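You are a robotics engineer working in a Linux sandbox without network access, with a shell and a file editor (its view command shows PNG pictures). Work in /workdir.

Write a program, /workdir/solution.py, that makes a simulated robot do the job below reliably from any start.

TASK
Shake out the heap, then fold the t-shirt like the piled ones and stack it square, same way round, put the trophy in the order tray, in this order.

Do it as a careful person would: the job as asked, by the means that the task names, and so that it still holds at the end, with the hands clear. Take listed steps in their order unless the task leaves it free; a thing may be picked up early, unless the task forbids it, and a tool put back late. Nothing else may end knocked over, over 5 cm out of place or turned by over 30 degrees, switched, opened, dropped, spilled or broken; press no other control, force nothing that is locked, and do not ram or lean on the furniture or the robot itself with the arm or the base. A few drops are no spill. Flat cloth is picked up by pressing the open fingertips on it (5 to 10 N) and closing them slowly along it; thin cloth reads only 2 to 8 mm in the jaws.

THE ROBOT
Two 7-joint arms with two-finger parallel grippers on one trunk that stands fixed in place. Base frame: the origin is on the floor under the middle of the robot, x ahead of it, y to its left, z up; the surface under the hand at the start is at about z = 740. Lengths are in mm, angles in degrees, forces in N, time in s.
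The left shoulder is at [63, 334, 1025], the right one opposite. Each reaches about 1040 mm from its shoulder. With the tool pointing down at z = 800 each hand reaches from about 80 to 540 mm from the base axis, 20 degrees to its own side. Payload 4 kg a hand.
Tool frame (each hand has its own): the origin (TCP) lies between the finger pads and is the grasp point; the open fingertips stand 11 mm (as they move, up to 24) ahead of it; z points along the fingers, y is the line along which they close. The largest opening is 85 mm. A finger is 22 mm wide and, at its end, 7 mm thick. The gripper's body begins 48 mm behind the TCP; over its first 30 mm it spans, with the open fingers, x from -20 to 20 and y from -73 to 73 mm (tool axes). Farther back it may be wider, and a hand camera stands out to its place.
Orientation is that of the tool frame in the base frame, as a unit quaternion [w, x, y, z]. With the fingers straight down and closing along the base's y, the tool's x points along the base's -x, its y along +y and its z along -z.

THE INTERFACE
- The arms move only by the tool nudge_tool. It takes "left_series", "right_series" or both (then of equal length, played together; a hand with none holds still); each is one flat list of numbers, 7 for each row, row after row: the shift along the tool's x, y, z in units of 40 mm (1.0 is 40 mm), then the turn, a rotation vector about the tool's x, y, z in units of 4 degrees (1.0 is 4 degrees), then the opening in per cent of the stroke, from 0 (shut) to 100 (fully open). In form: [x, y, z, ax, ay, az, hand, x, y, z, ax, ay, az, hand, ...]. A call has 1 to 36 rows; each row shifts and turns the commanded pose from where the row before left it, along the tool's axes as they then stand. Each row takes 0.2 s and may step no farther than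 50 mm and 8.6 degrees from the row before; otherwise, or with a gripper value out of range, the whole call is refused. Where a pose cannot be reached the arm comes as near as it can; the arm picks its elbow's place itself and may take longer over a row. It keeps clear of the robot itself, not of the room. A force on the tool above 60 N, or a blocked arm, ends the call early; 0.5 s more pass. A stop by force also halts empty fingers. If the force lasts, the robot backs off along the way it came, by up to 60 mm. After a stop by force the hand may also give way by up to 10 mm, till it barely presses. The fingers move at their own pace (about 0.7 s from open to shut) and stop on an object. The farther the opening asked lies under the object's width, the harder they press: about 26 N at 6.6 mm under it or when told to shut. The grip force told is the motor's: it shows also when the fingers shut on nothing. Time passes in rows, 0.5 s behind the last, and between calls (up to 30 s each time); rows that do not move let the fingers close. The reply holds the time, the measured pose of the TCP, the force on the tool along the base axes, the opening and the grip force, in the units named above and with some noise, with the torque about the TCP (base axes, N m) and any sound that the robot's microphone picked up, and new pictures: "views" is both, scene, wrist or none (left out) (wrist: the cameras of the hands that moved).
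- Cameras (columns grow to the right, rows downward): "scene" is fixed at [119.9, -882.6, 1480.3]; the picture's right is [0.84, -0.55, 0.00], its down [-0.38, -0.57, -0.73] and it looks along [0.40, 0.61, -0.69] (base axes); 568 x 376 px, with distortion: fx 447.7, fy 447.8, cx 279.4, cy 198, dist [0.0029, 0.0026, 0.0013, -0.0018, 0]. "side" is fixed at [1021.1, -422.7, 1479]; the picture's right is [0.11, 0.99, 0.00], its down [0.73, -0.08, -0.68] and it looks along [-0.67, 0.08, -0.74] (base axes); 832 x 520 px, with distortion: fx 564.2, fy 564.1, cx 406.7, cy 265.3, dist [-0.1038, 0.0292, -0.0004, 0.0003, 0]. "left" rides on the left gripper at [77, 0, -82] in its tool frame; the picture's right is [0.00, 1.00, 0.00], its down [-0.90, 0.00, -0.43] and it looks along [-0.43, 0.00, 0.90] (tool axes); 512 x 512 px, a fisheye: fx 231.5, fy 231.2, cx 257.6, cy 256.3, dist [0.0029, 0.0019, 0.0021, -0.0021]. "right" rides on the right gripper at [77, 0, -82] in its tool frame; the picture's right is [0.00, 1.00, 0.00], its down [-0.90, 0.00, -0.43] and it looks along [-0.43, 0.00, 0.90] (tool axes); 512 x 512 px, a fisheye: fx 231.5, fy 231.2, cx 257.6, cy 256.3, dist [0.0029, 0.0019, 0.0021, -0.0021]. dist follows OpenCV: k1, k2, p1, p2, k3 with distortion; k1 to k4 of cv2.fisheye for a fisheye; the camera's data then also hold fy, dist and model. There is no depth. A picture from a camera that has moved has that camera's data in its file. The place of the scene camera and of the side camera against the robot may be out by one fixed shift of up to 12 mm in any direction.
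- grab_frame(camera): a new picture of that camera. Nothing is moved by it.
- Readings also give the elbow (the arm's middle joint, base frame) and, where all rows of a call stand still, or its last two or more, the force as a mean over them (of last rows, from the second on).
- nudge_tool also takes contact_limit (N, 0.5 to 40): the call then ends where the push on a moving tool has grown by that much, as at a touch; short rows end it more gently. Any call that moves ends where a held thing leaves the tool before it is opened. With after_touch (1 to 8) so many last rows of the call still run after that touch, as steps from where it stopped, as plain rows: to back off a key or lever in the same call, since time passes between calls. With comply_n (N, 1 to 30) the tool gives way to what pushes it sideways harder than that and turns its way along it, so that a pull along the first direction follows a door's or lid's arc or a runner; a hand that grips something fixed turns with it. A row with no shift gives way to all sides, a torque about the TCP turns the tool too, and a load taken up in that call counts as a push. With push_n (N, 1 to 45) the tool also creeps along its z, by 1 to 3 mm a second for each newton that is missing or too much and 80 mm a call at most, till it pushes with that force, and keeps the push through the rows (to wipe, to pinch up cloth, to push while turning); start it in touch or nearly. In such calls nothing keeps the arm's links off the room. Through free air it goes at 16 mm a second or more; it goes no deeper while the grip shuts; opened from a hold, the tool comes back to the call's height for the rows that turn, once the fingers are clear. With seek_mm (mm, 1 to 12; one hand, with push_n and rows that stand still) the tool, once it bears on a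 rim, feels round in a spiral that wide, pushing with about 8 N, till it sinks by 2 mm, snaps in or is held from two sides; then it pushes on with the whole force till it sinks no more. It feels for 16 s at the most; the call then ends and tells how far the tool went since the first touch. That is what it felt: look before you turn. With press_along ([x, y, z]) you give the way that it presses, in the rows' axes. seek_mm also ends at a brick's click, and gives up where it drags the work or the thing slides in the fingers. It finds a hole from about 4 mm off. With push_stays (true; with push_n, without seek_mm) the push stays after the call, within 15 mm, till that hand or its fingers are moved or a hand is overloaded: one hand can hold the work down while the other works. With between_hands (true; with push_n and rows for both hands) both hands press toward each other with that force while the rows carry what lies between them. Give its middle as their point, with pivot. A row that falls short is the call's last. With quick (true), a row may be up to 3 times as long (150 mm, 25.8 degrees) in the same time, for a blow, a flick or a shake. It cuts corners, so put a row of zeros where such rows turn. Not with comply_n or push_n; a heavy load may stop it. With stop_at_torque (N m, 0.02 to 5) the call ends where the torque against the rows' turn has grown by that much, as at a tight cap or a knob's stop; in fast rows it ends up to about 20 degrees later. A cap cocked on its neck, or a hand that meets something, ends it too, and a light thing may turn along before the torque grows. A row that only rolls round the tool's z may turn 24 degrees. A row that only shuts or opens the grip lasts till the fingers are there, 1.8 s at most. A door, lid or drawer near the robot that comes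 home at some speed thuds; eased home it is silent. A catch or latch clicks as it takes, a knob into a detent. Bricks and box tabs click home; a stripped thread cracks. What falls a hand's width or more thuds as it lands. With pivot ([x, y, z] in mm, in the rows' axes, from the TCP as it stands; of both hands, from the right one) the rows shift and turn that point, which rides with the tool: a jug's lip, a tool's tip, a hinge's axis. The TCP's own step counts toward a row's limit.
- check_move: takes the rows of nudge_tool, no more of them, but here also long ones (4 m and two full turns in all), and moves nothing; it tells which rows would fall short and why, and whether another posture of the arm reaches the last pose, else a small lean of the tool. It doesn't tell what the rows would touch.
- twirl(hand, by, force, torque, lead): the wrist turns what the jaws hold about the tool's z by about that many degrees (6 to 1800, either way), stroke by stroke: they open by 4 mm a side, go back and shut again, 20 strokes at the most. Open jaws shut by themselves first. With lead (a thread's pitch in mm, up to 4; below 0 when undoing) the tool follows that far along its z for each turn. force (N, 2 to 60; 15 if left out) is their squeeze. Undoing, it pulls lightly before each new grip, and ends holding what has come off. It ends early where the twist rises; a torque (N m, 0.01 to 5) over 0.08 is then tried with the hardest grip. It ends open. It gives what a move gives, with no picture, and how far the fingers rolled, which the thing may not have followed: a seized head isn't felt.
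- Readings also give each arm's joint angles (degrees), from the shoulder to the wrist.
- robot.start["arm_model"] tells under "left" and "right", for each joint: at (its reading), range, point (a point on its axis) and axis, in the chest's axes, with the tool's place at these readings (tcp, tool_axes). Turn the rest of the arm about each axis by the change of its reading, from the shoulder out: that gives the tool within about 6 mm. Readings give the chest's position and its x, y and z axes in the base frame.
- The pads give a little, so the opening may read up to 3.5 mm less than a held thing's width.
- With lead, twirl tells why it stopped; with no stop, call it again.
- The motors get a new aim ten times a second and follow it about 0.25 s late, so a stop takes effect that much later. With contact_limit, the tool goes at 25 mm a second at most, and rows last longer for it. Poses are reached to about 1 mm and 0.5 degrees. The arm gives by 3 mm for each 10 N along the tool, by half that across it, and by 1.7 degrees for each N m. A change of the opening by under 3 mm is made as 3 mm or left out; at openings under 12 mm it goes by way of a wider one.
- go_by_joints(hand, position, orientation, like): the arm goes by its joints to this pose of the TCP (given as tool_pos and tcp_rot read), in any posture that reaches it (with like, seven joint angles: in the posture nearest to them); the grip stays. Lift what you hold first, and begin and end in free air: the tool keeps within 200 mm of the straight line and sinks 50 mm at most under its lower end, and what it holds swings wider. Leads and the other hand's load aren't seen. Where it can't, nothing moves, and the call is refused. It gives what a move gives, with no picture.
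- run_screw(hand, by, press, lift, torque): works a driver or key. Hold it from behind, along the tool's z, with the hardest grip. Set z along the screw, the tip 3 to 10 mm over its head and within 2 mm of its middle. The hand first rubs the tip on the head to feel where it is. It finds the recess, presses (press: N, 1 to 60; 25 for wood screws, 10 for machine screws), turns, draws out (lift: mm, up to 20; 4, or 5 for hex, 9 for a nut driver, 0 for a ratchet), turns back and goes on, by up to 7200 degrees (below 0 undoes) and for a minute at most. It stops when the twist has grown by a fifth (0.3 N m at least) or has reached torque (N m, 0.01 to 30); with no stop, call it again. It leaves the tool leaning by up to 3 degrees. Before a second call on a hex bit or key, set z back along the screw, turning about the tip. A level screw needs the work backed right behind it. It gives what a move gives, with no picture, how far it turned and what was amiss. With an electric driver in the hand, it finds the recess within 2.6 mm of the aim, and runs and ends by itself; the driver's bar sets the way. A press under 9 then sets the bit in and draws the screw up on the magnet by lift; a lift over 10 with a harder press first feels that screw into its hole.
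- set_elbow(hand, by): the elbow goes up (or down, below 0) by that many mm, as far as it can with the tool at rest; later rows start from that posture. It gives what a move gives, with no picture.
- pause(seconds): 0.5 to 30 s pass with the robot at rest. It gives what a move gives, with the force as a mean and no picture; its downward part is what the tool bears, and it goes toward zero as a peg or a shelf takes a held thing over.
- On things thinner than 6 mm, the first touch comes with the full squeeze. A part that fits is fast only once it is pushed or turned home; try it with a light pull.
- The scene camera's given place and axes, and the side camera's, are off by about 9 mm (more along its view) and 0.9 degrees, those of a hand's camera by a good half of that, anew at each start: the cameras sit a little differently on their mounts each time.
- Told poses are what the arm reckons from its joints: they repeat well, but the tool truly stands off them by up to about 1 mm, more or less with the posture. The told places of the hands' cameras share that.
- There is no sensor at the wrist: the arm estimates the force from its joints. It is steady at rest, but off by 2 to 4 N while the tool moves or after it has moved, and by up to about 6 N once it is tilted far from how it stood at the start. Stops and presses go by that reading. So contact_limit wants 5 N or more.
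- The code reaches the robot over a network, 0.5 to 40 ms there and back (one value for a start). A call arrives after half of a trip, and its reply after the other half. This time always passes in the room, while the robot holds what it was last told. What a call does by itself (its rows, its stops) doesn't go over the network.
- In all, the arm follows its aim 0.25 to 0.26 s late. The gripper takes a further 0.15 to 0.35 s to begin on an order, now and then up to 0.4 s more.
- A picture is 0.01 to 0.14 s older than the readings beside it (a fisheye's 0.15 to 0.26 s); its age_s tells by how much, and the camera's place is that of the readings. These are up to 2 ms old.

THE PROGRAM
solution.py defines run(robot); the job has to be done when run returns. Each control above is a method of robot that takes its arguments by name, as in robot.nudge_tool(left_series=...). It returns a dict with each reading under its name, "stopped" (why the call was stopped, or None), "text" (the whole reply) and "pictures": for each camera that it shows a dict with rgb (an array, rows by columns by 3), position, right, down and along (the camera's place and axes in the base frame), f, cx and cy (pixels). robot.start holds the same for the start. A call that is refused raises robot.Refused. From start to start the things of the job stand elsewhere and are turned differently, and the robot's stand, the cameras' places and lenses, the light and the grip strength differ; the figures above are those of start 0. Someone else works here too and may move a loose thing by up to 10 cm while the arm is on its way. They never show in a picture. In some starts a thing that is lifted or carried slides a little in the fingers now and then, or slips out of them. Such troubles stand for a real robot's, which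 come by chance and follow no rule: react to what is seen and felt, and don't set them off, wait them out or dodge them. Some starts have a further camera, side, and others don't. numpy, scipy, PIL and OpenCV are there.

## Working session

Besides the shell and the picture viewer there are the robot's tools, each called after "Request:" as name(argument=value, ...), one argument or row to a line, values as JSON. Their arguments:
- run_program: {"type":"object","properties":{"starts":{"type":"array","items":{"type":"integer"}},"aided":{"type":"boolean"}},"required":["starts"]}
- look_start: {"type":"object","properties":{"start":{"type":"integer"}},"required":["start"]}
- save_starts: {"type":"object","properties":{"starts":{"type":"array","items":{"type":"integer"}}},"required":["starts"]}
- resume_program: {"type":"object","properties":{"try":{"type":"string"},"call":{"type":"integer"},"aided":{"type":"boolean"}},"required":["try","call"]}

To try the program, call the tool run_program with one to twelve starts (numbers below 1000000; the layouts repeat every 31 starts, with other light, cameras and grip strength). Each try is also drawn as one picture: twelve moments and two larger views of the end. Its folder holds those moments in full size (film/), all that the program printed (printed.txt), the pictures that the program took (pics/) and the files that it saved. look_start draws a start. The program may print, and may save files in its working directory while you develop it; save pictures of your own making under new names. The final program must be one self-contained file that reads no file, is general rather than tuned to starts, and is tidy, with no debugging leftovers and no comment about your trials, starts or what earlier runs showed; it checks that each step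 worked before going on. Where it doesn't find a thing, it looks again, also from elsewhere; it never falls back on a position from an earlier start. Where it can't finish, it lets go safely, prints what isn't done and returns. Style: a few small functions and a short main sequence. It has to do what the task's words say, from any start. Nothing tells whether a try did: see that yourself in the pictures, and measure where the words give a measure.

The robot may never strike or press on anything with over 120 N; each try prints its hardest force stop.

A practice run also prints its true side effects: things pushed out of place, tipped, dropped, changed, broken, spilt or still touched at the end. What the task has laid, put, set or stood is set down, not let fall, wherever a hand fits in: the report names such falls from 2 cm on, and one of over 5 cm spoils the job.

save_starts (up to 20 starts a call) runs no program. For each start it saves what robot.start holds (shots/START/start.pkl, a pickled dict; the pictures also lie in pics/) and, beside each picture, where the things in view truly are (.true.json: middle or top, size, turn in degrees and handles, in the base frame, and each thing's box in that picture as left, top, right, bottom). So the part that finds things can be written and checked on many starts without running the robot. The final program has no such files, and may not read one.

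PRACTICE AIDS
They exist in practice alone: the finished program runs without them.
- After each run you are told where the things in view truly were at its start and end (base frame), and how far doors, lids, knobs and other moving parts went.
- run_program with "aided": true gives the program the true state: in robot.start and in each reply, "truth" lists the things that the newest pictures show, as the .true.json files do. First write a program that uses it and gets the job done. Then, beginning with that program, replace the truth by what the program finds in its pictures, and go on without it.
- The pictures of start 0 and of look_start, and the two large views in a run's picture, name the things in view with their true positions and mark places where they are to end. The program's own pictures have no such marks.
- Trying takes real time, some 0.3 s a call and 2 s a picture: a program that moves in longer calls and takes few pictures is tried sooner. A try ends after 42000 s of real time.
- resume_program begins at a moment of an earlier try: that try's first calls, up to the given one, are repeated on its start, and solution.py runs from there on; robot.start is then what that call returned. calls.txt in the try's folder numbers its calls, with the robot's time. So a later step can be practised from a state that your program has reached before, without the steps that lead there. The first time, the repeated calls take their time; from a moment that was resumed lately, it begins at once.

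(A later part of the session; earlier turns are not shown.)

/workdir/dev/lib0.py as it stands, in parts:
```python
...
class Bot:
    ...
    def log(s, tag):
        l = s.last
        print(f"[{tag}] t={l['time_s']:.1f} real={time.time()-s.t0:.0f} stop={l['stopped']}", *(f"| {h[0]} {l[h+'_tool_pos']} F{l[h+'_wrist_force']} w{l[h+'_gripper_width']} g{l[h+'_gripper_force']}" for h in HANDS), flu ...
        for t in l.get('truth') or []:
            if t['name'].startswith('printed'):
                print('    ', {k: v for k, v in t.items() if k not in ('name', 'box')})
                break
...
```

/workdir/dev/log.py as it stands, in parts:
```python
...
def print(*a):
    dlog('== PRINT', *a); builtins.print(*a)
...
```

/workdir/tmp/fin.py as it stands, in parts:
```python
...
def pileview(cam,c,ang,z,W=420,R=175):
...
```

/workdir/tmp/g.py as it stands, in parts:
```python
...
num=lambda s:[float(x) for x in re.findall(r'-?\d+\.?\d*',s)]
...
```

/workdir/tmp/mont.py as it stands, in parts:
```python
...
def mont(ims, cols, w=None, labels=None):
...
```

```bash
cd /workdir; grep -n "def fold_side" -A200 src_018/e_steps.py | sed -n 1,110p; cat dev/res.py dev/r4.py dev/r5.py; cat tmp/sub.py tmp/brief.sh tmp/g.py tmp/k.py; ls runs; ls runs/018* | head; nproc; free -g
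```

```text
174:def fold_side(arms, table, side, body_width):
175-    """Fold the left (1) or right (-1) side in, until nothing of it lies beyond the pile's half width."""
176-    near, far = HANDS[::-1] if side > 0 else HANDS
177-    shirt = table.see_shirt()
178-    body = square_up(shirt.outline, 0.0)
179-    along, out = body.local(cells(shirt)).T * [[1], [side]]
180-    middle = np.percentile(out[along > body.length / 2 - 120], 99.7) - body_width / 2
181-    collar, u, v = body.at(-body.length / 2, side * middle), unit(body.angle), side * unit(body.angle + 90)
182-    for _ in range(3):
183-        along, out = ((cells(shirt) - collar) @ np.array([u, v]).T).T
184-        spots, arcs = {}, {}
185-        for hand, place, inset, slack in ((near, 107, 8, 10), (far, body.length - 24, 10, 11)):
186-            edge = np.argmax(out - 0.6 * np.abs(along - place))
187-            if out[edge] > table.pile.width / 2 + 22:
188-                start = collar + along[edge] * u + (out[edge] - inset) * v
189-                radius = max(6, out[edge] - inset - slack - table.pile.width / 2)
190-                lean = side * np.clip(8 + 0.07 * side * start[1], 22, 42)
191-                spots[hand] = aim(start, 6, 180 + 90 * side, (0, lean)) if hand == near else aim(start, 6, 180, (0, 0))
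192-                arcs[hand] = [aim(start - radius * (1 - np.cos(np.pi * t)) * v,
193-                                  10 + 10 * t * (1 if hand == near else 0.6) + 0.7 * radius * np.sin(np.pi * t))
194-                              for t in np.linspace(0, 1, 7)[1:]]
195-        if not spots:
196-            return
197-        arms.pinch(spots, 33)
198-        if arms.holding() == sorted(spots):
199-            arms.move(*({hand: arcs[hand][k] for hand in spots} for k in range(6)), pace=30.0)
200-        arms.withdraw(30)
201-        shirt = table.see_shirt()
202-    raise Trouble('a side of the shirt did not fold in')
203-
204-
205-def see_folded(table, length, height):
206-    """The folded shirt's box, if it is that long, as wide as the pile, and square."""
207-    shirt = table.see_shirt(height)
208-    box = square_up(shirt.outline, 0.0)
209-    if abs(box.length - length) > 40 or abs(box.width - table.pile.width) > 30 or shirt.area < 0.8 * box.length * box.width:
210-        raise Trouble('the fold is not square')
211-    return box
212-
213-
214-def fold_across(arms, table):
215-    """Lay the hem on the collar."""
216-    strip = see_folded(table, 2 * table.pile.length, 12.0)
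217-    hem, crease = strip.length / 2 - 16, max(table.pile.length + 14 - strip.length / 2, 8)
218-    on = lambda along, z: abreast(strip.at(along), z, strip.width - 32, strip.angle, CAMERAS_OUT, vee=8)
219-    arms.pinch(on(hem, 12), 40, push=8.0)
220-    arms.carry(*(on(crease + (hem - crease) * np.cos(t), 8 + 150 * np.sin(t) + 25 * t / np.pi)
221-                 for t in np.radians([20, 45, 70, 95, 120, 145, 165, 178])), pace=35.0)
222-    arms.withdraw()
223-
224-
225-def stack(arms, table):
226-    """Lift the folded shirt by its fold and draw it onto the pile, so that it turns face up."""
227-    pile = table.pile = table.see_pile([table.pile.centre, (560, 60), (560, 400)])
228-    packet = see_folded(table, pile.length, 22.0)
229-    fold = packet.length / 2
230-    on = lambda box, along, z: abreast(box.at(along), z, 130, box.angle, CAMERAS_OUT, vee=8)
231-    arms.pinch(on(packet, fold - 12, 28), 65, push=10.0)
232-    arms.carry(on(packet, fold - 50, 110), on(packet, fold - 130, 290), on(pile, 100, PILE_HEIGHT + 230), pace=35.0)
233-    arms.carry(*(on(pile, along, PILE_HEIGHT + z) for along, z in ((50, 165), (-40, 75), (20 - fold, 18))), pace=25.0)
234-    arms.withdraw(60, back=-28 * unit(pile.angle))
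235-
236-
237-# ---------------------------------------------------------------- the trophy
238-
239-def place_trophy(arms, table):
240-    arms.park()
241-    tray = search(arms, 'right', find_tray, TRAY_HEIGHT - 2, [table.tray.centre, *RIGHT_VIEWS])
242-    for _ in range(4):
243-        table.trophy = search(arms, 'right', find_trophy, TROPHY_HEIGHT - 2, [table.trophy.centre, *RIGHT_VIEWS])
244-        arms.move({'right': aim(table.trophy.centre, TROPHY_HEIGHT + 20, 180, (0, 0), 100)})
245-        if norm(find_trophy(Map(arms.picture('right'), TROPHY_HEIGHT - 2)).centre - table.trophy.centre) < 13:
246-            break
247-        arms.move({'right': aim(z=200)})
248-    arms.move({'right': aim(z=TROPHY_HEIGHT - 35)}, contact_limit=8.0)
249-    arms.grip(['right'], 43.0)
250-    arms.carry({'right': aim(z=TROPHY_HEIGHT + 7)}, {'right': aim(tray.centre)}, {'right': aim(z=TROPHY_HEIGHT - 20)})
251-    arms.move({'right': aim(z=TROPHY_HEIGHT - 45)}, contact_limit=6.0)
252-    arms.withdraw(100)
253-
254-
255-def run(robot):
256-    arms = Arms(robot)
257-    table = Table(arms)
258-    body_width = shake_out(arms, table)
259-    for side in (-1, 1):
260-        fold_side(arms, table, side, body_width)
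261-    fold_across(arms, table)
262-    stack(arms, table)
263-    place_trophy(arms, table)


# ======== resume helpers
_q = [0]
def snap(arms, tag, cams=('side', 'scene')):
    pics, truth = {}, []
    for c in cams:
        r = arms.robot.grab_frame(camera=c); pics[c] = dict(r['pictures'][c]); truth = r.get('truth') or truth
    _q[0] += 1
    pickle.dump({'pics': pics, 'truth': truth, 'tag': tag}, open(f'q{_q[0]:02d}.pkl', 'wb'))
    dlog(f'<q{_q[0]:02d} {tag}>', *[str({k: v for k, v in t.items() if k in ('own_corners', 'neck', 'top_z')}).replace('.0', '') for t in truth if t['name'].startswith('printed')])
def known(robot, pile, tray, trophy, shifts):
    arms = Arms(robot)
    for h in HANDS:
        arms.camera_shift[h] = np.array(shifts[h], float)
        if arms.width(h) < 80: arms.goal[h][6] = 0.0 if arms.width(h) < 10 else arms.width(h) / 0.85
    table = Table.__new__(Table); table.arms = arms
    table.pile = Box(np.array(pile[:2], float), *pile[2:]); table.tray = Box(np.array(tray[:2], float), *tray[2:])
    table.trophy = Blob(None, None, np.array(trophy, float), 1400)
    table.collar_x = 308.0
    table.choose_lane()
    return arms, table
S85 = dict(pile=(482, 242, 15.1, 225, 190), tray=(545, -358, 15.4, 160, 120), trophy=(390, -393), shifts={'left': (-3, -1, 0), 'right': (-12, -2, 0)})
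STAGE = [False]
_carry = Arms.carry
def _staged_carry(self, *ways, **o):
    if not STAGE[0]: return _carry(self, *ways, **o)
    name = traceback.extract_stack()[-2].name
    step = STAGE[0]
    for k in range(0, len(ways), step):
        _carry(self, *ways[k:k + step], **o)
        snap(self, f'{name} {k + step}', ('scene', 'left'))
Arms.carry = _staged_carry
def profile(arms, hand, xy, tag):
    """a low look from the side"""
    s = SIDE[hand]
    arms.park()
    arms.jump(hand, aim(np.array(xy) + [0, s * 140], 110, 180 - 90 * s, (0, -s * 35)))
    arms.reply = arms.robot.pause(seconds=0.5)
    snap(arms, tag, ('side', 'scene', hand))
    arms.move({hand: aim(z=250)})
def _run(robot):
    arms, table = known(robot, **S85)
    persist(3, Missed, fold_across, arms, table)
    dlog('MARK', arms.robot.pause(seconds=0.7)['time_s'])
    persist(3, Missed, stack, arms, table)
    try: check_stack(arms, table)
    except Trouble: pass
    profile(arms, 'right', table.pile.centre - [0, 60], 'profile')
    place_trophy(arms, table)
def _run(robot):
    arms, table = known(robot, **S85)
    STAGE[0] = 1
    stack(arms, table)
    STAGE[0] = 0
    try: check_stack(arms, table)
    except Trouble: pass
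    profile(arms, 'left', table.pile.centre + [0, 60], 'profile')
def sub(f,*pairs):
    f='/workdir/'+f; s=open(f).read()
    for a,b in zip(pairs[::2],pairs[1::2]):
        assert a in s,(f,a); s=s.replace(a,b,1)
    open(f,'w').write(s)
#!/bin/bash
for d in /workdir/runs/$1_start*; do echo "#### $d"; grep -E '^(==|!!|END|lane|   TEXT)|Trouble:|Error' $d/log.txt | cut -c1-${2:-170} | tr '\n' ';' | sed 's/== //g'; echo; done
# g.py RUN cols width [starts]: per stacking: T, strip, packet, pile
import sys,pickle,re,glob,cv2,numpy as np
sys.path.insert(0,'/workdir/tmp'); sys.path.insert(0,'/workdir/dev')
from fin import pileview
from v import top
from mont import mont
num=lambda s:[float(x) for x in re.findall(r'-?\d+\.?\d*',s)]
def rounds(d):
    L=open(d+'/log.txt').read().split('\n'); R=[]; stage=None; pic=None; pile=None; last=None
    for l in L:
        if l.startswith('<p'): pic=l[1:].split()[0]
        if l.startswith('== fold_side -1') and stage!='fsR': R.append({}); stage='fsR'
        elif l.startswith('== fold_side 1'): stage='fsL'
        elif l.startswith('== ') and not l.startswith('== fold_side') and 'PRINT' not in l and 'put_down' not in l: stage=l.split()[1]
        if l.startswith('    find_shirt') and stage in('fsR','fsL','fold_across','stack'): R[-1][stage]=(pic,num(l.split('box')[1].split('{')[0]))
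        if l.startswith('    find_pile') and stage=='stack': pile=num(l.split('{')[0])
        if stage=='check_stack' and l.startswith('<p') and 'pile' not in R[-1]: R[-1]['pile']=(pic,pile)
    return R
if __name__=='__main__':
  cols,w=int(sys.argv[2]),int(sys.argv[3]); kinds=sys.argv[4].split(','); ims=[];lab=[]
  for a in sys.argv[5:] or [d.split('start')[1] for d in sorted(glob.glob(f'/workdir/runs/{sys.argv[1]}_start*'))]:
    s,*sel=a.split(':'); d=f'/workdir/runs/{sys.argv[1]}_start{s}'
    for k,r in enumerate(rounds(d)):
        if sel and str(k) not in sel[0]: continue
        if kinds[-1] not in r and not sel: continue
        for kind in kinds:
            if kind not in r: ims.append(np.zeros((w,w,3),np.uint8)); lab.append(''); continue
            n,b=r[kind]; P=pickle.load(open(f'{d}/{n}.pkl','rb')); cam=list(P['pics'].values())[0]
            if kind=='pile': ims.append(pileview(cam,b[:2],b[2],803,w,160))
            elif kind=='stack': ims.append(pileview(cam,b[:2],b[2],762,w,160))
            else: ims.append(top(P,list(P['pics'])[0],b[0]-260,b[0]+260,b[1]-260,b[1]+260,520/w,748)[::-1,::-1].copy())
            lab.append(f'{s}.{k} {n} {b[3]:.0f}x{b[4]:.0f}')
  cv2.imwrite('/workdir/tmp/a.jpg',mont(ims,cols,w,lab))
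import sys,pickle,re,glob,numpy as np
sys.path.insert(0,'/workdir/tmp')
from g import rounds,num
np.set_printoptions(precision=0,suppress=True,linewidth=220)
def loc(b,p):
    a=np.radians(b[2]); d=np.array(p)[...,:2]-b[:2]; return np.concatenate([d@np.array([[np.cos(a),-np.sin(a)],[np.sin(a),np.cos(a)]]),np.array(p)[...,2:]-740],-1)
for d in sorted(glob.glob(f'/workdir/runs/{sys.argv[1]}_start*')):
    L=open(d+'/log.txt').read()
    for k,r in enumerate(rounds(d)):
        if 'pile' not in r: continue
        T=lambda n:[t for t in pickle.load(open(f'{d}/{n}.pkl','rb'))['truth'] if t['name'].startswith('printed')][0]
        a,b=T(r['stack'][0]),T(r['pile'][0])
        seg=L[L.index('<'+r['stack'][0]+' '):L.index('<'+r['pile'][0]+' ')].split('\n')
        w=[re.findall(r'\[-?\d+,-?\d+,(-?\d+)\] F\[.*?\] w([\d.]+)',l) for l in seg if l.startswith('[pinch 13') or l.startswith('[stack')]
        h0=loc(r['stack'][1],a['own_corners'][:2]); h1=loc(r['pile'][1],b['own_corners'][:2])
        f=lambda h:' '.join(f'({p[0]:4.0f},{p[1]:4.0f})' for p in h)
        print(f"{d.split('start')[1]:>4}.{k} L{r['stack'][1][3]:.0f} W{r['stack'][1][4]:.0f} hem {f(h0)} -> {f(h1)} top {a['top_z']-740:.0f}->{b['top_z']-788:.0f} z,w {w[0]} {[x[1] for x in w[2]]}".replace("'",''))
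003_start0
004_start0
006_start0
006_start31
006_start62
007_start1
008_start0
008_start124
008_start155
008_start186
008_start217
008_start31
008_start62
008_start93
009_start31
010_start31
011_start31
012_start31
013_start31
014_start31
015_start1
015_start12
015_start15
015_start18
015_start2
015_start22
015_start23
015_start24
015_start28
015_start3
015_start30
015_start4
016_start310
016_start43
016_start54
016_start55
016_start63
016_start64
016_start66
016_start69
017_start46
017_start61
017_start74
017_start94
018_start100
018_start105
018_start125
018_start341
018_start40
018_start52
018_start53
018_start77
018_start85
018_start86
018_start92
018_start95
019_start85
020_start85
021_start85
022_start85
023_start85
024_start85
025_start85
026_start85
027_start85
028_start117
028_start131
028_start156
028_start41
028_start65
028_start67
028_start68
028_start70
028_start71
028_start73
028_start75
028_start76
029_start117
runs/018_start100:
calls.txt
film.png
log.txt
p01.pkl
p02.pkl
p03.pkl
p04.pkl
p05.pkl
p06.pkl
2
               total        used        free      shared  buff/cache   available
Mem:               3           0           3           0           0           3
Swap:              0           0           0
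```

```bash
cd /workdir; cat tmp/fin.py | head -60; cat tmp/mont.py; cat tmp/v.py | head -50; tail -5 runs/018_start85/log.txt | cut -c1-300; cat runs/018_start85/printed.txt | tail -20; ls runs/018_start85
```

```text
import sys,pickle,cv2,numpy as np
sys.path.insert(0,'/workdir/tmp'); sys.path.insert(0,'/workdir/dev')
from lib0 import project
def pileview(cam,c,ang,z,W=420,R=175):
    u=np.array([np.cos(np.radians(ang)),np.sin(np.radians(ang))]); v=np.array([-u[1],u[0]])
    s,t=np.meshgrid(np.linspace(R,-R,W),np.linspace(R,-R,W),indexing='ij')
    P=np.concatenate([np.array(c[:2])+s[...,None]*u+t[...,None]*v,np.full((W,W,1),z)],-1)
    uv=project(cam,P).astype(np.float32)
    im=cv2.remap(cam['rgb'][...,::-1].copy(),uv[...,0],uv[...,1],cv2.INTER_CUBIC)
    k=W/2/R
    for g,col in((0,(0,0,255)),(25,(0,160,0)),(-25,(0,160,0))):
        cv2.rectangle(im,(int(W/2-(94.5+g)*k),int(W/2-(114.5+g)*k)),(int(W/2+(94.5+g)*k),int(W/2+(114.5+g)*k)),col,1)
    return im
def zoom(cam,p,r,W=420,H=None):
    H=H or W
    q=project(cam,np.array(p,float)); r=cam['f']*r/np.linalg.norm(np.array(p)-cam['position']); s=W/(2*r)
    return cv2.warpAffine(cam['rgb'][...,::-1].copy(),np.array([[s,0,W/2-s*q[0]],[0,s,H/2-s*q[1]]]),(W,H),flags=cv2.INTER_CUBIC)
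import sys, cv2, numpy as np
def mont(ims, cols, w=None, labels=None):
    out=[]
    w=w or ims[0].shape[1]
    ims=[cv2.resize(i,(w,int(i.shape[0]*w/i.shape[1])),interpolation=cv2.INTER_AREA if i.shape[1]>w else cv2.INTER_CUBIC) for i in ims]
    h=max(i.shape[0] for i in ims)
    rows=(len(ims)+cols-1)//cols
    M=np.zeros((rows*h,cols*w,3),np.uint8)
    for k,i in enumerate(ims):
        if i.ndim==2: i=cv2.cvtColor(i,cv2.COLOR_GRAY2BGR)
        r,c=divmod(k,cols)
        M[r*h:r*h+i.shape[0],c*w:(c+1)*w]=i
        if labels: cv2.putText(M,str(labels[k]),(c*w+4,r*h+16),0,0.5,(0,0,255),2)
    return M
if __name__=='__main__':
    import os
    out=sys.argv[1]; cols=int(sys.argv[2]); w=int(sys.argv[3]); fs=sys.argv[4:]
    cv2.imwrite(out,mont([cv2.imread(f) for f in fs],cols,w,['/'.join(f.replace('/pics','').split('/')[-2:])[:-4] for f in fs]))
import sys, pickle, cv2, numpy as np
sys.path.insert(0,'/workdir/tmp'); sys.path.insert(0,'/workdir/dev')
from mont import mont
from lib0 import *
def grid(im,x0,y0,res,step=100):
    im=im.copy()
    for x in range(int(np.ceil(x0/step))*step,int(x0+im.shape[0]*res),step):
        r=int((x-x0)/res); cv2.line(im,(0,r),(8,r),(0,0,255),1); cv2.putText(im,str(x),(10,r+4),0,0.35,(0,0,255),1)
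        for y in range(int(np.ceil(y0/step))*step,int(y0+im.shape[1]*res),step):
            c=int((y-y0)/res); cv2.drawMarker(im,(c,r),(0,0,255),cv2.MARKER_CROSS,5,1)
    for y in range(int(np.ceil(y0/step))*step,int(y0+im.shape[1]*res),step):
        c=int((y-y0)/res); cv2.putText(im,str(y),(c-12,im.shape[0]-4),0,0.35,(0,0,255),1)
    return im
def top(d,cam,x0=150,x1=1100,y0=-850,y1=700,res=2.0,z=742):
    im=grid(ortho(d['pics'][cam],z,x0,x1,y0,y1,res)[...,::-1],x0,y0,res)
    for t in d.get('truth') or []:
        if 'own_corners' in t:
            for k,p in enumerate(t['own_corners']+[t['neck']]):
                q=(int((p[1]-y0)/res),int((p[0]-x0)/res)); cv2.circle(im,q,3,(255,0,255),1); cv2.putText(im,'HhSsN'[k],(q[0]+4,q[1]),0,0.4,(255,0,255),1)
    return im
if __name__=='__main__':
    run=sys.argv[1]; ims=[]; lab=[]
    cols=int(sys.argv[2]); w=int(sys.argv[3])
    for a in sys.argv[4:]:
        n,c=a.split(':')[:2]
        d=pickle.load(open(f"/workdir/runs/{run}{n}.pkl" if "/" in n else f"/workdir/runs/{run}/{n}.pkl","rb"))
        if c.startswith('T'):
            ext=[float(v) for v in a.split(':')[2].split(',')] if a.count(':')>1 else []
            ims.append(top(d,c[1:],*ext))
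        else: ims.append(d['pics'][c]['rgb'][...,::-1].copy())
        lab.append(a[:18])
    cv2.imwrite('/workdir/tmp/a.jpg',mont(ims,cols,w,lab))
[grip 1r] t=394.2 real=4223  | l [400,470,330] F[1,0,0] w85.1 J[-70,16,-62,88,14,84,8] | r [545,-358,58] F[0,0,0] w85.1 J[-11,40,-12,96,11,46,-6] | c667 sw19,9
[withdraw 6r] t=395.9 real=4226  | l [400,470,330] F[0,0,0] w85.1 J[-70,16,-62,88,14,84,8] | r [545,-448,180] F[0,0,1] w85.1 J[-22,32,-13,84,7,65,8] | c667 sw19,8
END OK
<p28 right t=399.6 real=4232>
<p29 left t=404.2 real=4238>
calls.txt
film.png
log.txt
p01.pkl
p02.pkl
p03.pkl
p04.pkl
p05.pkl
p06.pkl
p07.pkl
p08.pkl
p09.pkl
p10.pkl
p11.pkl
p12.pkl
p13.pkl
p14.pkl
p15.pkl
p16.pkl
p17.pkl
p18.pkl
p19.pkl
p20.pkl
p21.pkl
p22.pkl
p23.pkl
p24.pkl
p25.pkl
p26.pkl
p27.pkl
p28.pkl
p29.pkl
printed.txt
solution.py
```

View /workdir/runs/018_start85/film.png

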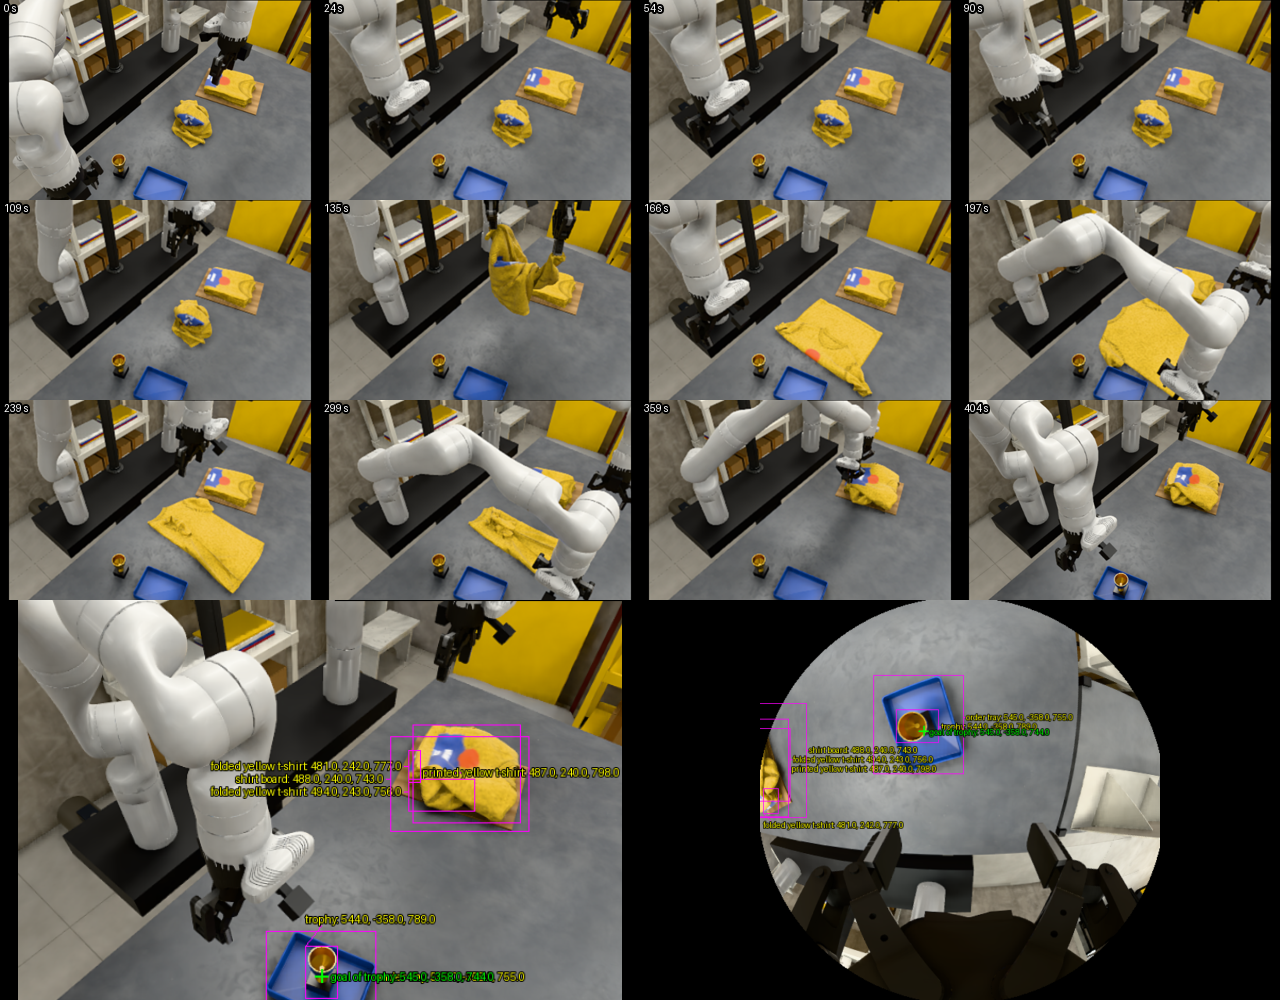

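```bash
cd /workdir; cat > tmp/o.py <<'E'
import sys,pickle,glob,cv2,numpy as np
sys.path.insert(0,'/workdir/tmp'); sys.path.insert(0,'/workdir/dev')
from fin import pileview, zoom
from mont import mont
from g import num
ims=[];lab=[]
for d in sorted(glob.glob('/workdir/runs/018_start*')):
    L=open(d+'/log.txt').read().split('\n')
    if not any(l.startswith('== stack') for l in L): continue
    pile=[num(l.split('{')[0]) for l in L if l.startswith('    find_pile')][-1]
    P=pickle.load(open(sorted(glob.glob(d+'/p*.pkl'))[-1],'rb'))
    if 'left' not in P['pics']: continue
    ims.append(pileview(P['pics']['left'],pile[:2],pile[2],798,330,170)); lab.append(d.split('start')[1])
cv2.imwrite('/workdir/tmp/a.jpg',mont(ims,4,330,lab))
E
python3 tmp/o.py
```

```text
(no output)
```

View /workdir/tmp/a.jpg

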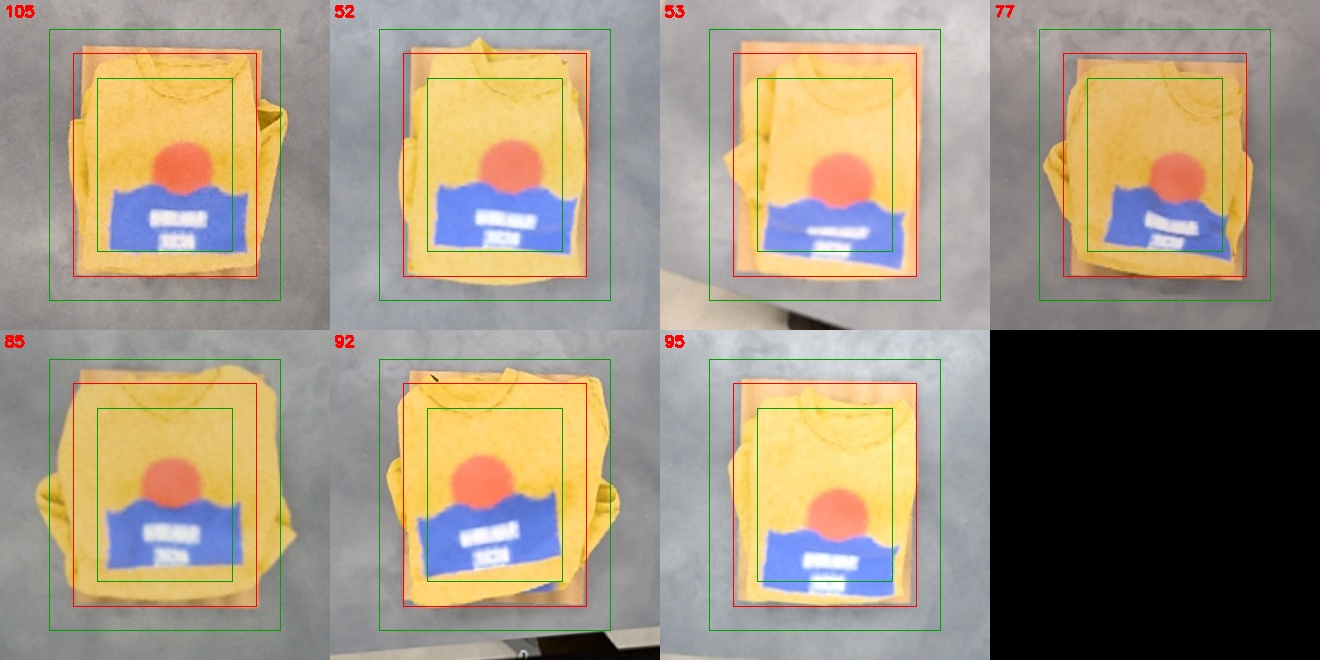

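```bash
cd /workdir; for d in runs/028_start* runs/018_start*; do echo -n "$d "; grep -m1 -B12 '== fold_side' $d/log.txt | grep '^<p' | tail -1 | tr '\n' ' '; grep -m1 '^lane' $d/log.txt | cut -c1-150; done; grep -A8 '== stack' runs/018_start85/log.txt | cut -c1-330 | head -12; grep -E "find_shirt" runs/018_start*/log.txt | grep -E " (2[0-9][0-9]|4[0-9][0-9])x(1[5-9][0-9]|2[01][0-9]) " | sed 's/{.*//' | cut -c1-140 | tail -22
```

```text
runs/028_start117 <p19 right t=205.6 real=1401> lane [ 552. -179.] collar_x 330.0 left_end -29 shift {'left': array([-7., -4.,  0.]), 'right': array([1., 5., 0.])}
runs/028_start131 <p19 right t=217.8 real=1422> lane [552. -90.] collar_x 330.0 left_end 60 shift {'left': array([-3., -0., -0.]), 'right': array([ 3.,  0., -0.])}
runs/028_start156 <p19 right t=222.5 real=1541> lane [ 552. -264.] collar_x 330.0 left_end -114 shift {'left': array([-2., -3., -0.]), 'right': array([ 4., -4., -0.])}
runs/028_start41 <p18 right t=216.1 real=1644> lane [612. -90.] collar_x 390.0 left_end 60 shift {'left': array([-0.,  1.,  0.]), 'right': array([ 4., -3., -0.])}
runs/028_start65 <p19 right t=214.9 real=1484> lane [ 552. -167.] collar_x 330.0 left_end -17 shift {'left': array([ 5.,  2., -0.]), 'right': array([-1.,  0., -0.])}
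runs/028_start67 <p17 right t=219.8 real=1468> lane [ 552. -103.] collar_x 330.0 left_end 47 shift {'left': array([-15.,  -0.,  -0.]), 'right': array([3., 5., 0.])}
runs/028_start68 <p18 right t=212.1 real=1466> lane [ 552. -223.] collar_x 330.0 left_end -73 shift {'left': array([-10.,  -2.,  -0.]), 'right': array([2., 3., 0.])}
runs/028_start70 <p18 right t=208.9 real=1385> lane [ 552. -171.] collar_x 330.0 left_end -21 shift {'left': array([ 4., -0.,  0.]), 'right': array([-5.,  0., -0.])}
runs/028_start71 <p18 right t=221.9 real=1341> lane [552. -90.] collar_x 330.0 left_end 60 shift {'left': array([-5.,  1., -0.]), 'right': array([3., 3., 0.])}
runs/028_start73 <p15 right t=212.7 real=1659> lane [ 552. -152.] collar_x 330.0 left_end -2 shift {'left': array([-8., -5.,  0.]), 'right': array([ 6., -5., -0.])}
runs/028_start75 <p18 right t=209.4 real=1220> lane [ 552. -178.] collar_x 330.0 left_end -28 shift {'left': array([ 1., -0.,  0.]), 'right': array([-2., -8., -0.])}
runs/028_start76 <p17 right t=207.2 real=1248> lane [560. -86.] collar_x 338.0 left_end 64 shift {'left': array([ 3., -2.,  0.]), 'right': array([ 4., -5.,  0.])}
runs/018_start100 lane [530. -90.] left_end 60 shift {'left': array([-1.,  6., -0.]), 'right': array([ 1.,  2., -0.])}
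runs/018_start105 <p21 right t=255.1 real=2314> lane [530. -74.] left_end 76 shift {'left': array([ 2., -3.,  0.]), 'right': array([-8., -1., -0.])}
runs/018_start125 <p18 right t=218.4 real=2022> lane [ 530. -265.] left_end -115 shift {'left': array([ 4.,  5., -0.]), 'right': array([-1., -3., -0.])}
runs/018_start341 lane [ 530. -190.] left_end -40 shift {'left': array([ 4., -2., -0.]), 'right': array([ 2., -1.,  0.])}
runs/018_start40 lane [530. -90.] left_end 60 shift {'left': array([2., 2., 0.]), 'right': array([-4.,  1., -0.])}
runs/018_start52 <p19 right t=233.1 real=2036> lane [ 530. -188.] left_end -38 shift {'left': array([ 2., -0.,  0.]), 'right': array([-2., -2.,  0.])}
runs/018_start53 <p16 right t=205.0 real=1950> lane [ 530. -118.] left_end 32 shift {'left': array([-4., -2.,  0.]), 'right': array([-5., -6., -0.])}
runs/018_start77 <p24 right t=263.0 real=2422> lane [ 530. -157.] left_end -7 shift {'left': array([ 9., -3.,  0.]), 'right': array([2., 2., 0.])}
runs/018_start85 <p16 right t=205.6 real=1916> lane [ 530. -104.] left_end 43 shift {'left': array([-3., -1.,  0.]), 'right': array([-12.,  -2.,   0.])}
runs/018_start86 lane [ 530. -176.] left_end -26 shift {'left': array([ 3.,  6., -0.]), 'right': array([ 8., -0.,  0.])}
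runs/018_start92 <p18 right t=217.5 real=2142> lane [ 530. -189.] left_end -39 shift {'left': array([-3.,  0., -0.]), 'right': array([ 2., -4.,  0.])}
runs/018_start95 <p17 right t=207.3 real=1779> lane [ 530. -144.] left_end 5 shift {'left': array([2., 1., 0.]), 'right': array([-4.,  2., -0.])}
== stack
<p22 left t=317.7 real=3402>
    find_pile [482. 242.] 15.1 225x189 {'centre': [481.0, 242.0, 777.0], 'yaw': -75.0}
<p23 right t=324.8 real=3412>
    find_shirt [ 444. -102.] area 38560.0 print 0.0 box [ 440. -102.] 2.5 222x191 {'centre': [449, -100, 755], 'top_z': 785, 'own_corners': [[342, -40, 752], [344, -153, 757], [452, -107, 762], [441, -77, 764]], 'neck': [333, -111, 744]}
<p24 right t=327.3 real=3416>
    find_shirt [ 442. -103.] area 38844.0 print 0.0 box [ 438. -102.] 2.5 224x191 {'centre': [449, -100, 755], 'top_z': 785, 'own_corners': [[342, -40, 752], [344, -153, 757], [452, -107, 762], [441, -77, 764]], 'neck': [333, -111, 744]}
[pinch 7r] t=346.8 real=3456  | l [535,-33,29] F[-1,1,1] w55.3 J[20,54,-27,78,20,48,-140] | r [540,-163,29] F[-1,0,1] w56.0 J[0,46,-23,95,13,41,-113] | c136 sw22,17
[pinch 5r] t=350.3 real=3652  | l [536,-36,11] F[-1,2,9] w3.2 J[21,55,-25,78,20,46,-141] | r [541,-159,10] F[1,0,10] w2.3 J[1,47,-22,96,13,37,-114] | c130 sw22,17
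runs/018_start86/log.txt:    find_shirt [340. 552.] area 34128.0 print 0.0 box [365. 566.] 3.8 253x200 
runs/018_start86/log.txt:    find_shirt [359. 565.] area 36980.0 print 0.0 box [373. 571.] 3.7 265x190 
runs/018_start86/log.txt:    find_shirt [ 506. -195.] area 30152.0 print 392.0 box [ 508. -190.] -8.3 213x200 
runs/018_start86/log.txt:    find_shirt [341. 553.] area 34580.0 print 0.0 box [366. 566.] 3.4 256x199 
runs/018_start86/log.txt:    find_shirt [360. 565.] area 37972.0 print 0.0 box [375. 571.] 3.4 267x190 
runs/018_start86/log.txt:    find_shirt [ 506. -195.] area 30160.0 print 384.0 box [ 508. -190.] -8.0 213x200 
runs/018_start86/log.txt:    find_shirt [340. 552.] area 34108.0 print 0.0 box [365. 565.] 3.6 253x201 
runs/018_start86/log.txt:    find_shirt [360. 566.] area 37864.0 print 0.0 box [372. 571.] 3.4 261x190 
runs/018_start86/log.txt:    find_shirt [ 506. -195.] area 30192.0 print 388.0 box [ 508. -190.] -8.2 213x200 
runs/018_start86/log.txt:    find_shirt [339. 552.] area 34016.0 print 0.0 box [365. 566.] 3.8 253x199 
runs/018_start92/log.txt:    find_shirt [345. 569.] area 32860.0 print 0.0 box [365. 577.] 1.1 252x166 
runs/018_start92/log.txt:    find_shirt [574. 419.] area 30888.0 print 360.0 box [579. 416.] -7.8 200x219 
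runs/018_start92/log.txt:    find_shirt [ 550. -190.] area 68760.0 print 0.0 box [ 535. -183.] -0.5 439x189 
runs/018_start92/log.txt:    find_shirt [ 550. -190.] area 66704.0 print 0.0 box [ 535. -182.] -0.6 432x188 
runs/018_start92/log.txt:    find_shirt [ 438. -186.] area 35796.0 print 0.0 box [ 434. -186.] -0.5 217x174 
runs/018_start92/log.txt:    find_shirt [ 436. -186.] area 36108.0 print 0.0 box [ 432. -186.] -0.4 220x175 
runs/018_start95/log.txt:    find_shirt [451. -92.] area 33272.0 print 648.0 box [453. -85.] -7.8 227x207 
runs/018_start95/log.txt:    find_shirt [456. -94.] area 32136.0 print 184.0 box [458. -89.] -9.2 222x204 
runs/018_start95/log.txt:    find_shirt [ 537. -145.] area 74436.0 print 0.0 box [ 527. -144.] 1.5 449x186 
runs/018_start95/log.txt:    find_shirt [ 537. -146.] area 72568.0 print 0.0 box [ 527. -145.] 1.7 442x183 
runs/018_start95/log.txt:    find_shirt [ 411. -152.] area 37760.0 print 936.0 box [ 412. -152.] 0.5 224x177 
runs/018_start95/log.txt:    find_shirt [ 411. -152.] area 37532.0 print 284.0 box [ 412. -151.] 0.6 224x177 
```

```bash
cd /workdir; grep -n -B9 -A6 -m1 "^\[withdraw.*\(force\|Force\|block\)" runs/028_start67/log.txt | cut -c1-260; grep -h "fell short" runs/028_start*/log.txt | sort | uniq -c; grep -n -B3 -m2 "^!! .*fell short\|PRINT.*fell short" runs/028_start*/log.txt | cut -c1-330 | head -24
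```

```text
293-== spread
294-[pinch 8r] t=1063.8 real=10105  | l [692,-63,7] F[0,-1,2] w34.6 J[34,72,10,34,-11,68,15] | r [723,-210,7] F[0,1,3] w34.6 J[11,66,3,47,-3,68,128] | c153 sw-8,-2
295-[pinch 5r] t=1070.1 real=10305  | l [694,-65,5] F[0,0,7] w3.2 J[34,72,10,33,-11,69,15] | r [725,-210,4] F[-1,0,7] w5.1 J[11,66,3,47,-3,67,128] | c150 sw-7,-1
296-[spread 30r] t=1076.7 real=10462  | l [560,-100,443] F[10,1,5] w2.9 J[33,37,-10,29,-3,93,104] | r [401,-101,445] F[-9,0,-5] w2.9 J[29,10,3,66,-9,99,8] | c151 sw10,-0
297-[spread 3r] t=1078.3 real=10502 stopped in row 1 (left hand): the force on the tool changed by as much as was asked; the commanded pose now lies on the row's line, as far along as the tool got | l [577,-104,447] F[3,1,-1] w2.9 J[32,35,-10,34,-2,86,106] | r
298-[spread 2r] t=1079.3 real=10531  | l [558,-107,401] F[-2,1,2] w2.9 J[33,40,-10,32,-2,91,106] | r [403,-103,399] F[1,3,2] w2.9 J[28,9,3,76,-10,90,9] | c149 sw10,-0
299-[shake 5r] t=1080.9 real=10571  | l [564,-100,398] F[1,0,-1] w2.9 J[34,40,-9,31,0,92,104] | r [402,-104,399] F[1,0,-1] w2.9 J[28,10,2,75,-9,92,8] | c150 sw9,-0
300-[lay_across 22r] t=1085.9 real=10710  | l [596,-223,14] F[0,2,1] w2.9 J[41,73,-8,30,0,66,103] | r [439,-222,13] F[1,2,0] w2.9 J[1,37,-9,119,-13,24,39] | c156 sw10,6
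301-[grip 1r] t=1087.2 real=10737  | l [596,-223,15] F[1,2,0] w33.6 J[41,73,-8,30,0,66,103] | r [439,-222,14] F[-1,1,1] w33.9 J[1,36,-9,119,-12,24,38] | c156 sw10,6
302:[withdraw 6r] t=1089.0 real=10757 stopped in row 6 (left hand): the force on the tool passed its limit at 61 N (the readings are from after the stop) (hand on the other arm); the commanded pose is now the measured one | l [566,-173,70] F[2,0,-6] w83.5 J[42
303-== put_down
304-[grip 1r] t=1090.5 real=10758  | l [580,-191,143] F[1,0,2] w34.6 J[42,65,-6,24,2,84,97] | r [431,-254,148] F[0,2,2] w33.9 J[4,19,-5,112,-4,48,37] | c162 sw8,2
305-== PRINT Not done: fold and stack the t-shirt; put the trophy in the order tray (a move was refused: row 1 steps farther than a row can; nothing moved)
306-END OK
      2 !! hang_by_hem Trouble('an arm fell short')
      3 == PRINT Not done: fold and stack the t-shirt; put the trophy in the order tray (an arm fell short)
      1 == PRINT Trying again: an arm fell short
runs/028_start41/log.txt-424-== hang_by_hem False
runs/028_start41/log.txt-425-[pinch 7r] t=1466.4 real=15139  | l [437,-40,86] F[-2,0,2] w47.2 J[27,45,-30,84,25,58,-76] | r [715,-32,75] F[1,0,1] w46.7 J[25,66,2,32,-1,78,-10] | c113 sw22,1
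runs/028_start41/log.txt-426-   TEXT ['left hand out of reach, approached as far as the arm can: row 3 (row 3: the arm would meet the other arm; short by 12.0 mm and 0.0 degrees)']
runs/028_start41/log.txt:427:!! hang_by_hem Trouble('an arm fell short')
--
runs/028_start41/log.txt-436-== hang_by_hem False
runs/028_start41/log.txt-437-[pinch 7r] t=1502.3 real=15211  | l [436,-41,86] F[-1,-1,0] w47.2 J[27,45,-30,84,24,57,-77] | r [714,-31,76] F[4,1,2] w47.2 J[24,67,0,31,0,78,-11] | c115 sw22,3
runs/028_start41/log.txt-438-   TEXT ['left hand out of reach, approached as far as the arm can: row 3 (row 3: the arm would meet the other arm; short by 12.0 mm and 0.0 degrees)']
runs/028_start41/log.txt:439:!! hang_by_hem Trouble('an arm fell short')
--
runs/028_start68/log.txt-303-== put_down
runs/028_start68/log.txt-304-[grip 1r] t=1028.9 real=10758  | l [796,-204,166] F[2,-1,0] w33.7 J[38,66,11,32,-14,43,-75] | r [338,-461,177] F[0,1,-2] w85.1 J[-56,11,-35,118,8,54,62] | c479 sw-8,8
runs/028_start68/log.txt-305-[withdraw 5r] t=1031.0 real=10759  | l [796,-115,241] F[1,0,0] w85.1 J[32,53,8,45,-15,43,-66] | r [338,-461,177] F[0,0,-1] w85.1 J[-56,11,-35,118,8,54,62] | c550 sw-5,8
runs/028_start68/log.txt:306:== PRINT Trying again: an arm fell short
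--
runs/028_start68/log.txt-317-== put_down
runs/028_start68/log.txt-318-[grip 1r] t=1069.9 real=11071  | l [799,-208,163] F[2,0,-1] w33.7 J[38,66,9,32,-10,41,-76] | r [341,-461,176] F[0,1,-1] w84.8 J[-55,12,-34,118,8,53,60] | c472 sw-6,8
runs/028_start68/log.txt-319-[withdraw 5r] t=1071.6 real=11072  | l [800,-118,239] F[2,0,1] w85.1 J[31,53,4,46,-12,41,-67] | r [341,-461,176] F[0,0,-1] w84.8 J[-54,12,-34,118,8,53,60] | c547 sw-2,8
runs/028_start68/log.txt:320:== PRINT Not done: fold and stack the t-shirt; put the trophy in the order tray (an arm fell short)
--
runs/028_start70/log.txt-485-== put_down
runs/028_start70/log.txt-486-[grip 1r] t=1559.7 real=14044  | l [793,-181,167] F[0,-2,1] w34.1 J[37,64,9,32,-11,47,-75] | r [378,-429,177] F[0,-2,0] w85.2 J[-44,14,-32,114,10,54,51] | c439 sw-7,9
runs/028_start70/log.txt-487-[withdraw 5r] t=1561.2 real=14045  | l [791,-92,241] F[0,-2,0] w85.2 J[30,52,6,45,-13,47,-67] | r [378,-429,177] F[0,-2,0] w85.2 J[-44,14,-32,114,10,54,51] | c514 sw-4,9
runs/028_start70/log.txt:488:== PRINT Not done: fold and stack the t-shirt; put the trophy in the order tray (an arm fell short)
```

```bash
cd /workdir; for s in 117 131 156 41 65 67 68 70 71 73 75 76; do echo -n "$s: "; grep -m4 'find_pile' runs/028_start$s/log.txt | sed 's/{.*//; s/ *find_pile//' | tr '\n' ';'; grep -m1 -o "'centre': \[[^]]*\]" runs/028_start$s/log.txt; done; grep -n "t=2[01][0-9]\.\|20[0-9]\.[0-9] s\|21[0-9]\.[0-9] s" runs/028_start75/calls.txt | head -5; sed -n 1,3p runs/028_start75/calls.txt | cut -c1-200
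```

```text
117:  [524. 195.] 12.9 225x188 ; [524. 197.] 11.9 226x191 ; [522. 208.] 11.9 227x192 ; [514. 194.] 12.1 227x190 ;'centre': [517.0, 201.0, 777.0]
131:  [446. 341.] -2.3 228x201 ; [446. 338.] -0.3 228x192 ; [442. 342.] -0.1 228x192 ; [441. 335.] -0.3 230x190 ;'centre': [442.0, 338.0, 777.0]
156:  [452.  99.] 15.8 226x185 ; [449. 101.] 14.7 226x190 ; [449. 106.] 14.8 222x188 ; [443. 102.] 14.8 223x188 ;'centre': [446.0, 103.0, 777.0]
41:  [602. 365.] -22.9 224x206 ; [601. 365.] -21.1 225x190 ; [599. 364.] -20.7 224x188 ; [602. 364.] -20.8 225x190 ;'centre': [601.0, 364.0, 777.0]
65:  [506. 207.] 9.5 217x181 ; [507. 206.] 9.1 218x185 ; [509. 200.] 9.4 218x182 ; [514. 209.] 9.4 219x186 ;'centre': [511.0, 204.0, 777.0]
67:  [422. 284.] -13.4 229x195 ; [422. 282.] -13.3 229x194 ; [407. 297.] -13.1 227x191 ; [406. 268.] -12.0 228x188 ;'centre': [408.0, 283.0, 777.0]
68:  [491. 146.] 13.2 227x186 ; [489. 148.] 11.2 226x192 ; [481. 160.] 11.1 226x192 ; [478. 140.] 12.0 227x190 ;'centre': [479.0, 150.0, 777.0]
70:  [445. 200.] -11.4 223x187 ; [449. 196.] -11.4 223x189 ; [449. 205.] -11.9 224x189 ; [449. 196.] -11.4 223x188 ;'centre': [449.0, 201.0, 777.0]
71:  [506. 302.] -19.7 219x193 ; [508. 302.] -18.5 221x186 ; [503. 306.] -18.4 221x186 ; [504. 296.] -17.7 221x186 ;'centre': [503.0, 302.0, 777.0]
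73:  [470. 202.] -4.4 226x190 ; [468. 214.] -3.8 228x192 ; [457. 199.] -4.2 228x190 ; [468. 215.] -4.7 227x191 ;'centre': [462.0, 208.0, 777.0]
75:  [448. 180.] -11.4 214x176 ; [448. 178.] -12.0 214x180 ; [449. 178.] -11.5 213x182 ; [449. 180.] -12.0 216x182 ;'centre': [448.0, 181.0, 777.0]
76:  [514. 309.] 28.7 212x185 ; [517. 314.] 28.5 213x181 ; [524. 312.] 28.9 214x181 ; [519. 319.] 28.7 214x182 ;'centre': [521.0, 317.0, 777.0]
76:76 200.1 s nudge_tool
77:77 204.4 s go_by_joints
78:78 208.4 s go_by_joints
79:79 209.4 s pause
80:80 209.4 s grab_frame
1 8.7 s go_by_joints
2 17.6 s go_by_joints
3 18.6 s pause
```

```bash
cd /workdir; grep -h "== fold_side -1" runs/028_start*/log.txt | awk '{printf "%.0f ", $4}'; echo; for s in 117 131 156 41 65 67 68 70 71 73 75 76; do echo -n "$s: "; grep -m2 'find_tray' runs/028_start$s/log.txt | tail -1| sed 's/ *find_tray//' | tr '\n' ';';  grep -m1 "== fold_side -1" runs/028_start$s/log.txt | cut -c1-22; done; python3 - <<'E'
import glob,json,numpy as np
seen={}
for f in sorted(glob.glob('/workdir/shots/*/pics/*.true.json')):
    s=int(f.split('/')[3]); d=json.load(open(f))
    d=d if isinstance(d,list) else d.get('things',d)
    for t in d:
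        if t['name'].startswith('order'): seen[s%31]=(t.get('top') or t.get('centre'))[:2]
print(len(seen),sorted(map(lambda p:tuple(int(x) for x in p),seen.values()),key=lambda p:p[1]))
E
```

```text
331 325 314 320 320 323 317 304 319 326 324 321 313 314 318 330 324 318 318 329 329 328 319 319 324 
117:  [ 600. -600.] 14.6 164x123 {'centre': [601.0, -600.0, 755.0], 'yaw': -75.0};== fold_side -1 330.88
131:  [ 625. -502.] 65.2 121x160 {'centre': [626.0, -502.0, 755.0], 'yaw': -115.0};== fold_side -1 324.53
156:  [ 572. -598.] 90.0 120x160 {'centre': [572.0, -599.0, 755.0], 'yaw': -90.0};== fold_side -1 322.66
41:  [ 612. -433.] 90.0 158x120 {'centre': [612.0, -432.0, 755.0], 'yaw': 178.0};== fold_side -1 316.97
65:  [ 593. -490.] 74.9 121x161 {'centre': [592.0, -491.0, 755.0], 'yaw': -104.0};== fold_side -1 326.31
67:  [ 549. -463.] 90.0 118x158 {'centre': [550.0, -462.0, 755.0], 'yaw': -90.0};== fold_side -1 321.42
68:  [ 584. -538.] 24.8 162x121 {'centre': [585.0, -537.0, 755.0], 'yaw': -66.0};== fold_side -1 314.0
70:  [ 612. -518.] 24.2 164x123 {'centre': [611.0, -518.0, 755.0], 'yaw': -66.0};== fold_side -1 330.31
71:  [ 596. -395.] 24.4 163x123 {'centre': [598.0, -396.0, 755.0], 'yaw': -65.0};== fold_side -1 317.71
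73:  [ 492. -504.] 68.2 161x123 {'centre': [492.0, -503.0, 755.0], 'yaw': -22.0};== fold_side -1 318.48
75:  [ 558. -494.] 71.0 123x164 {'centre': [557.0, -493.0, 755.0], 'yaw': -109.0};== fold_side -1 329.22
76:  [ 680. -371.] 61.6 122x162 {'centre': [679.0, -368.0, 755.0], 'yaw': -118.0};== fold_side -1 328.37
31 [(598, -602), (601, -600), (572, -599), (585, -537), (679, -524), (611, -518), (492, -503), (626, -502), (566, -497), (557, -493), (592, -491), (574, -487), (576, -482), (604, -468), (571, -464), (573, -462), (550, -462), (584, -455), (566, -454), (617, -442), (612, -432), (501, -419), (552, -419), (561, -417), (630, -412), (605, -408), (598, -396), (614, -374), (679, -368), (562, -366), (545, -358)]
```

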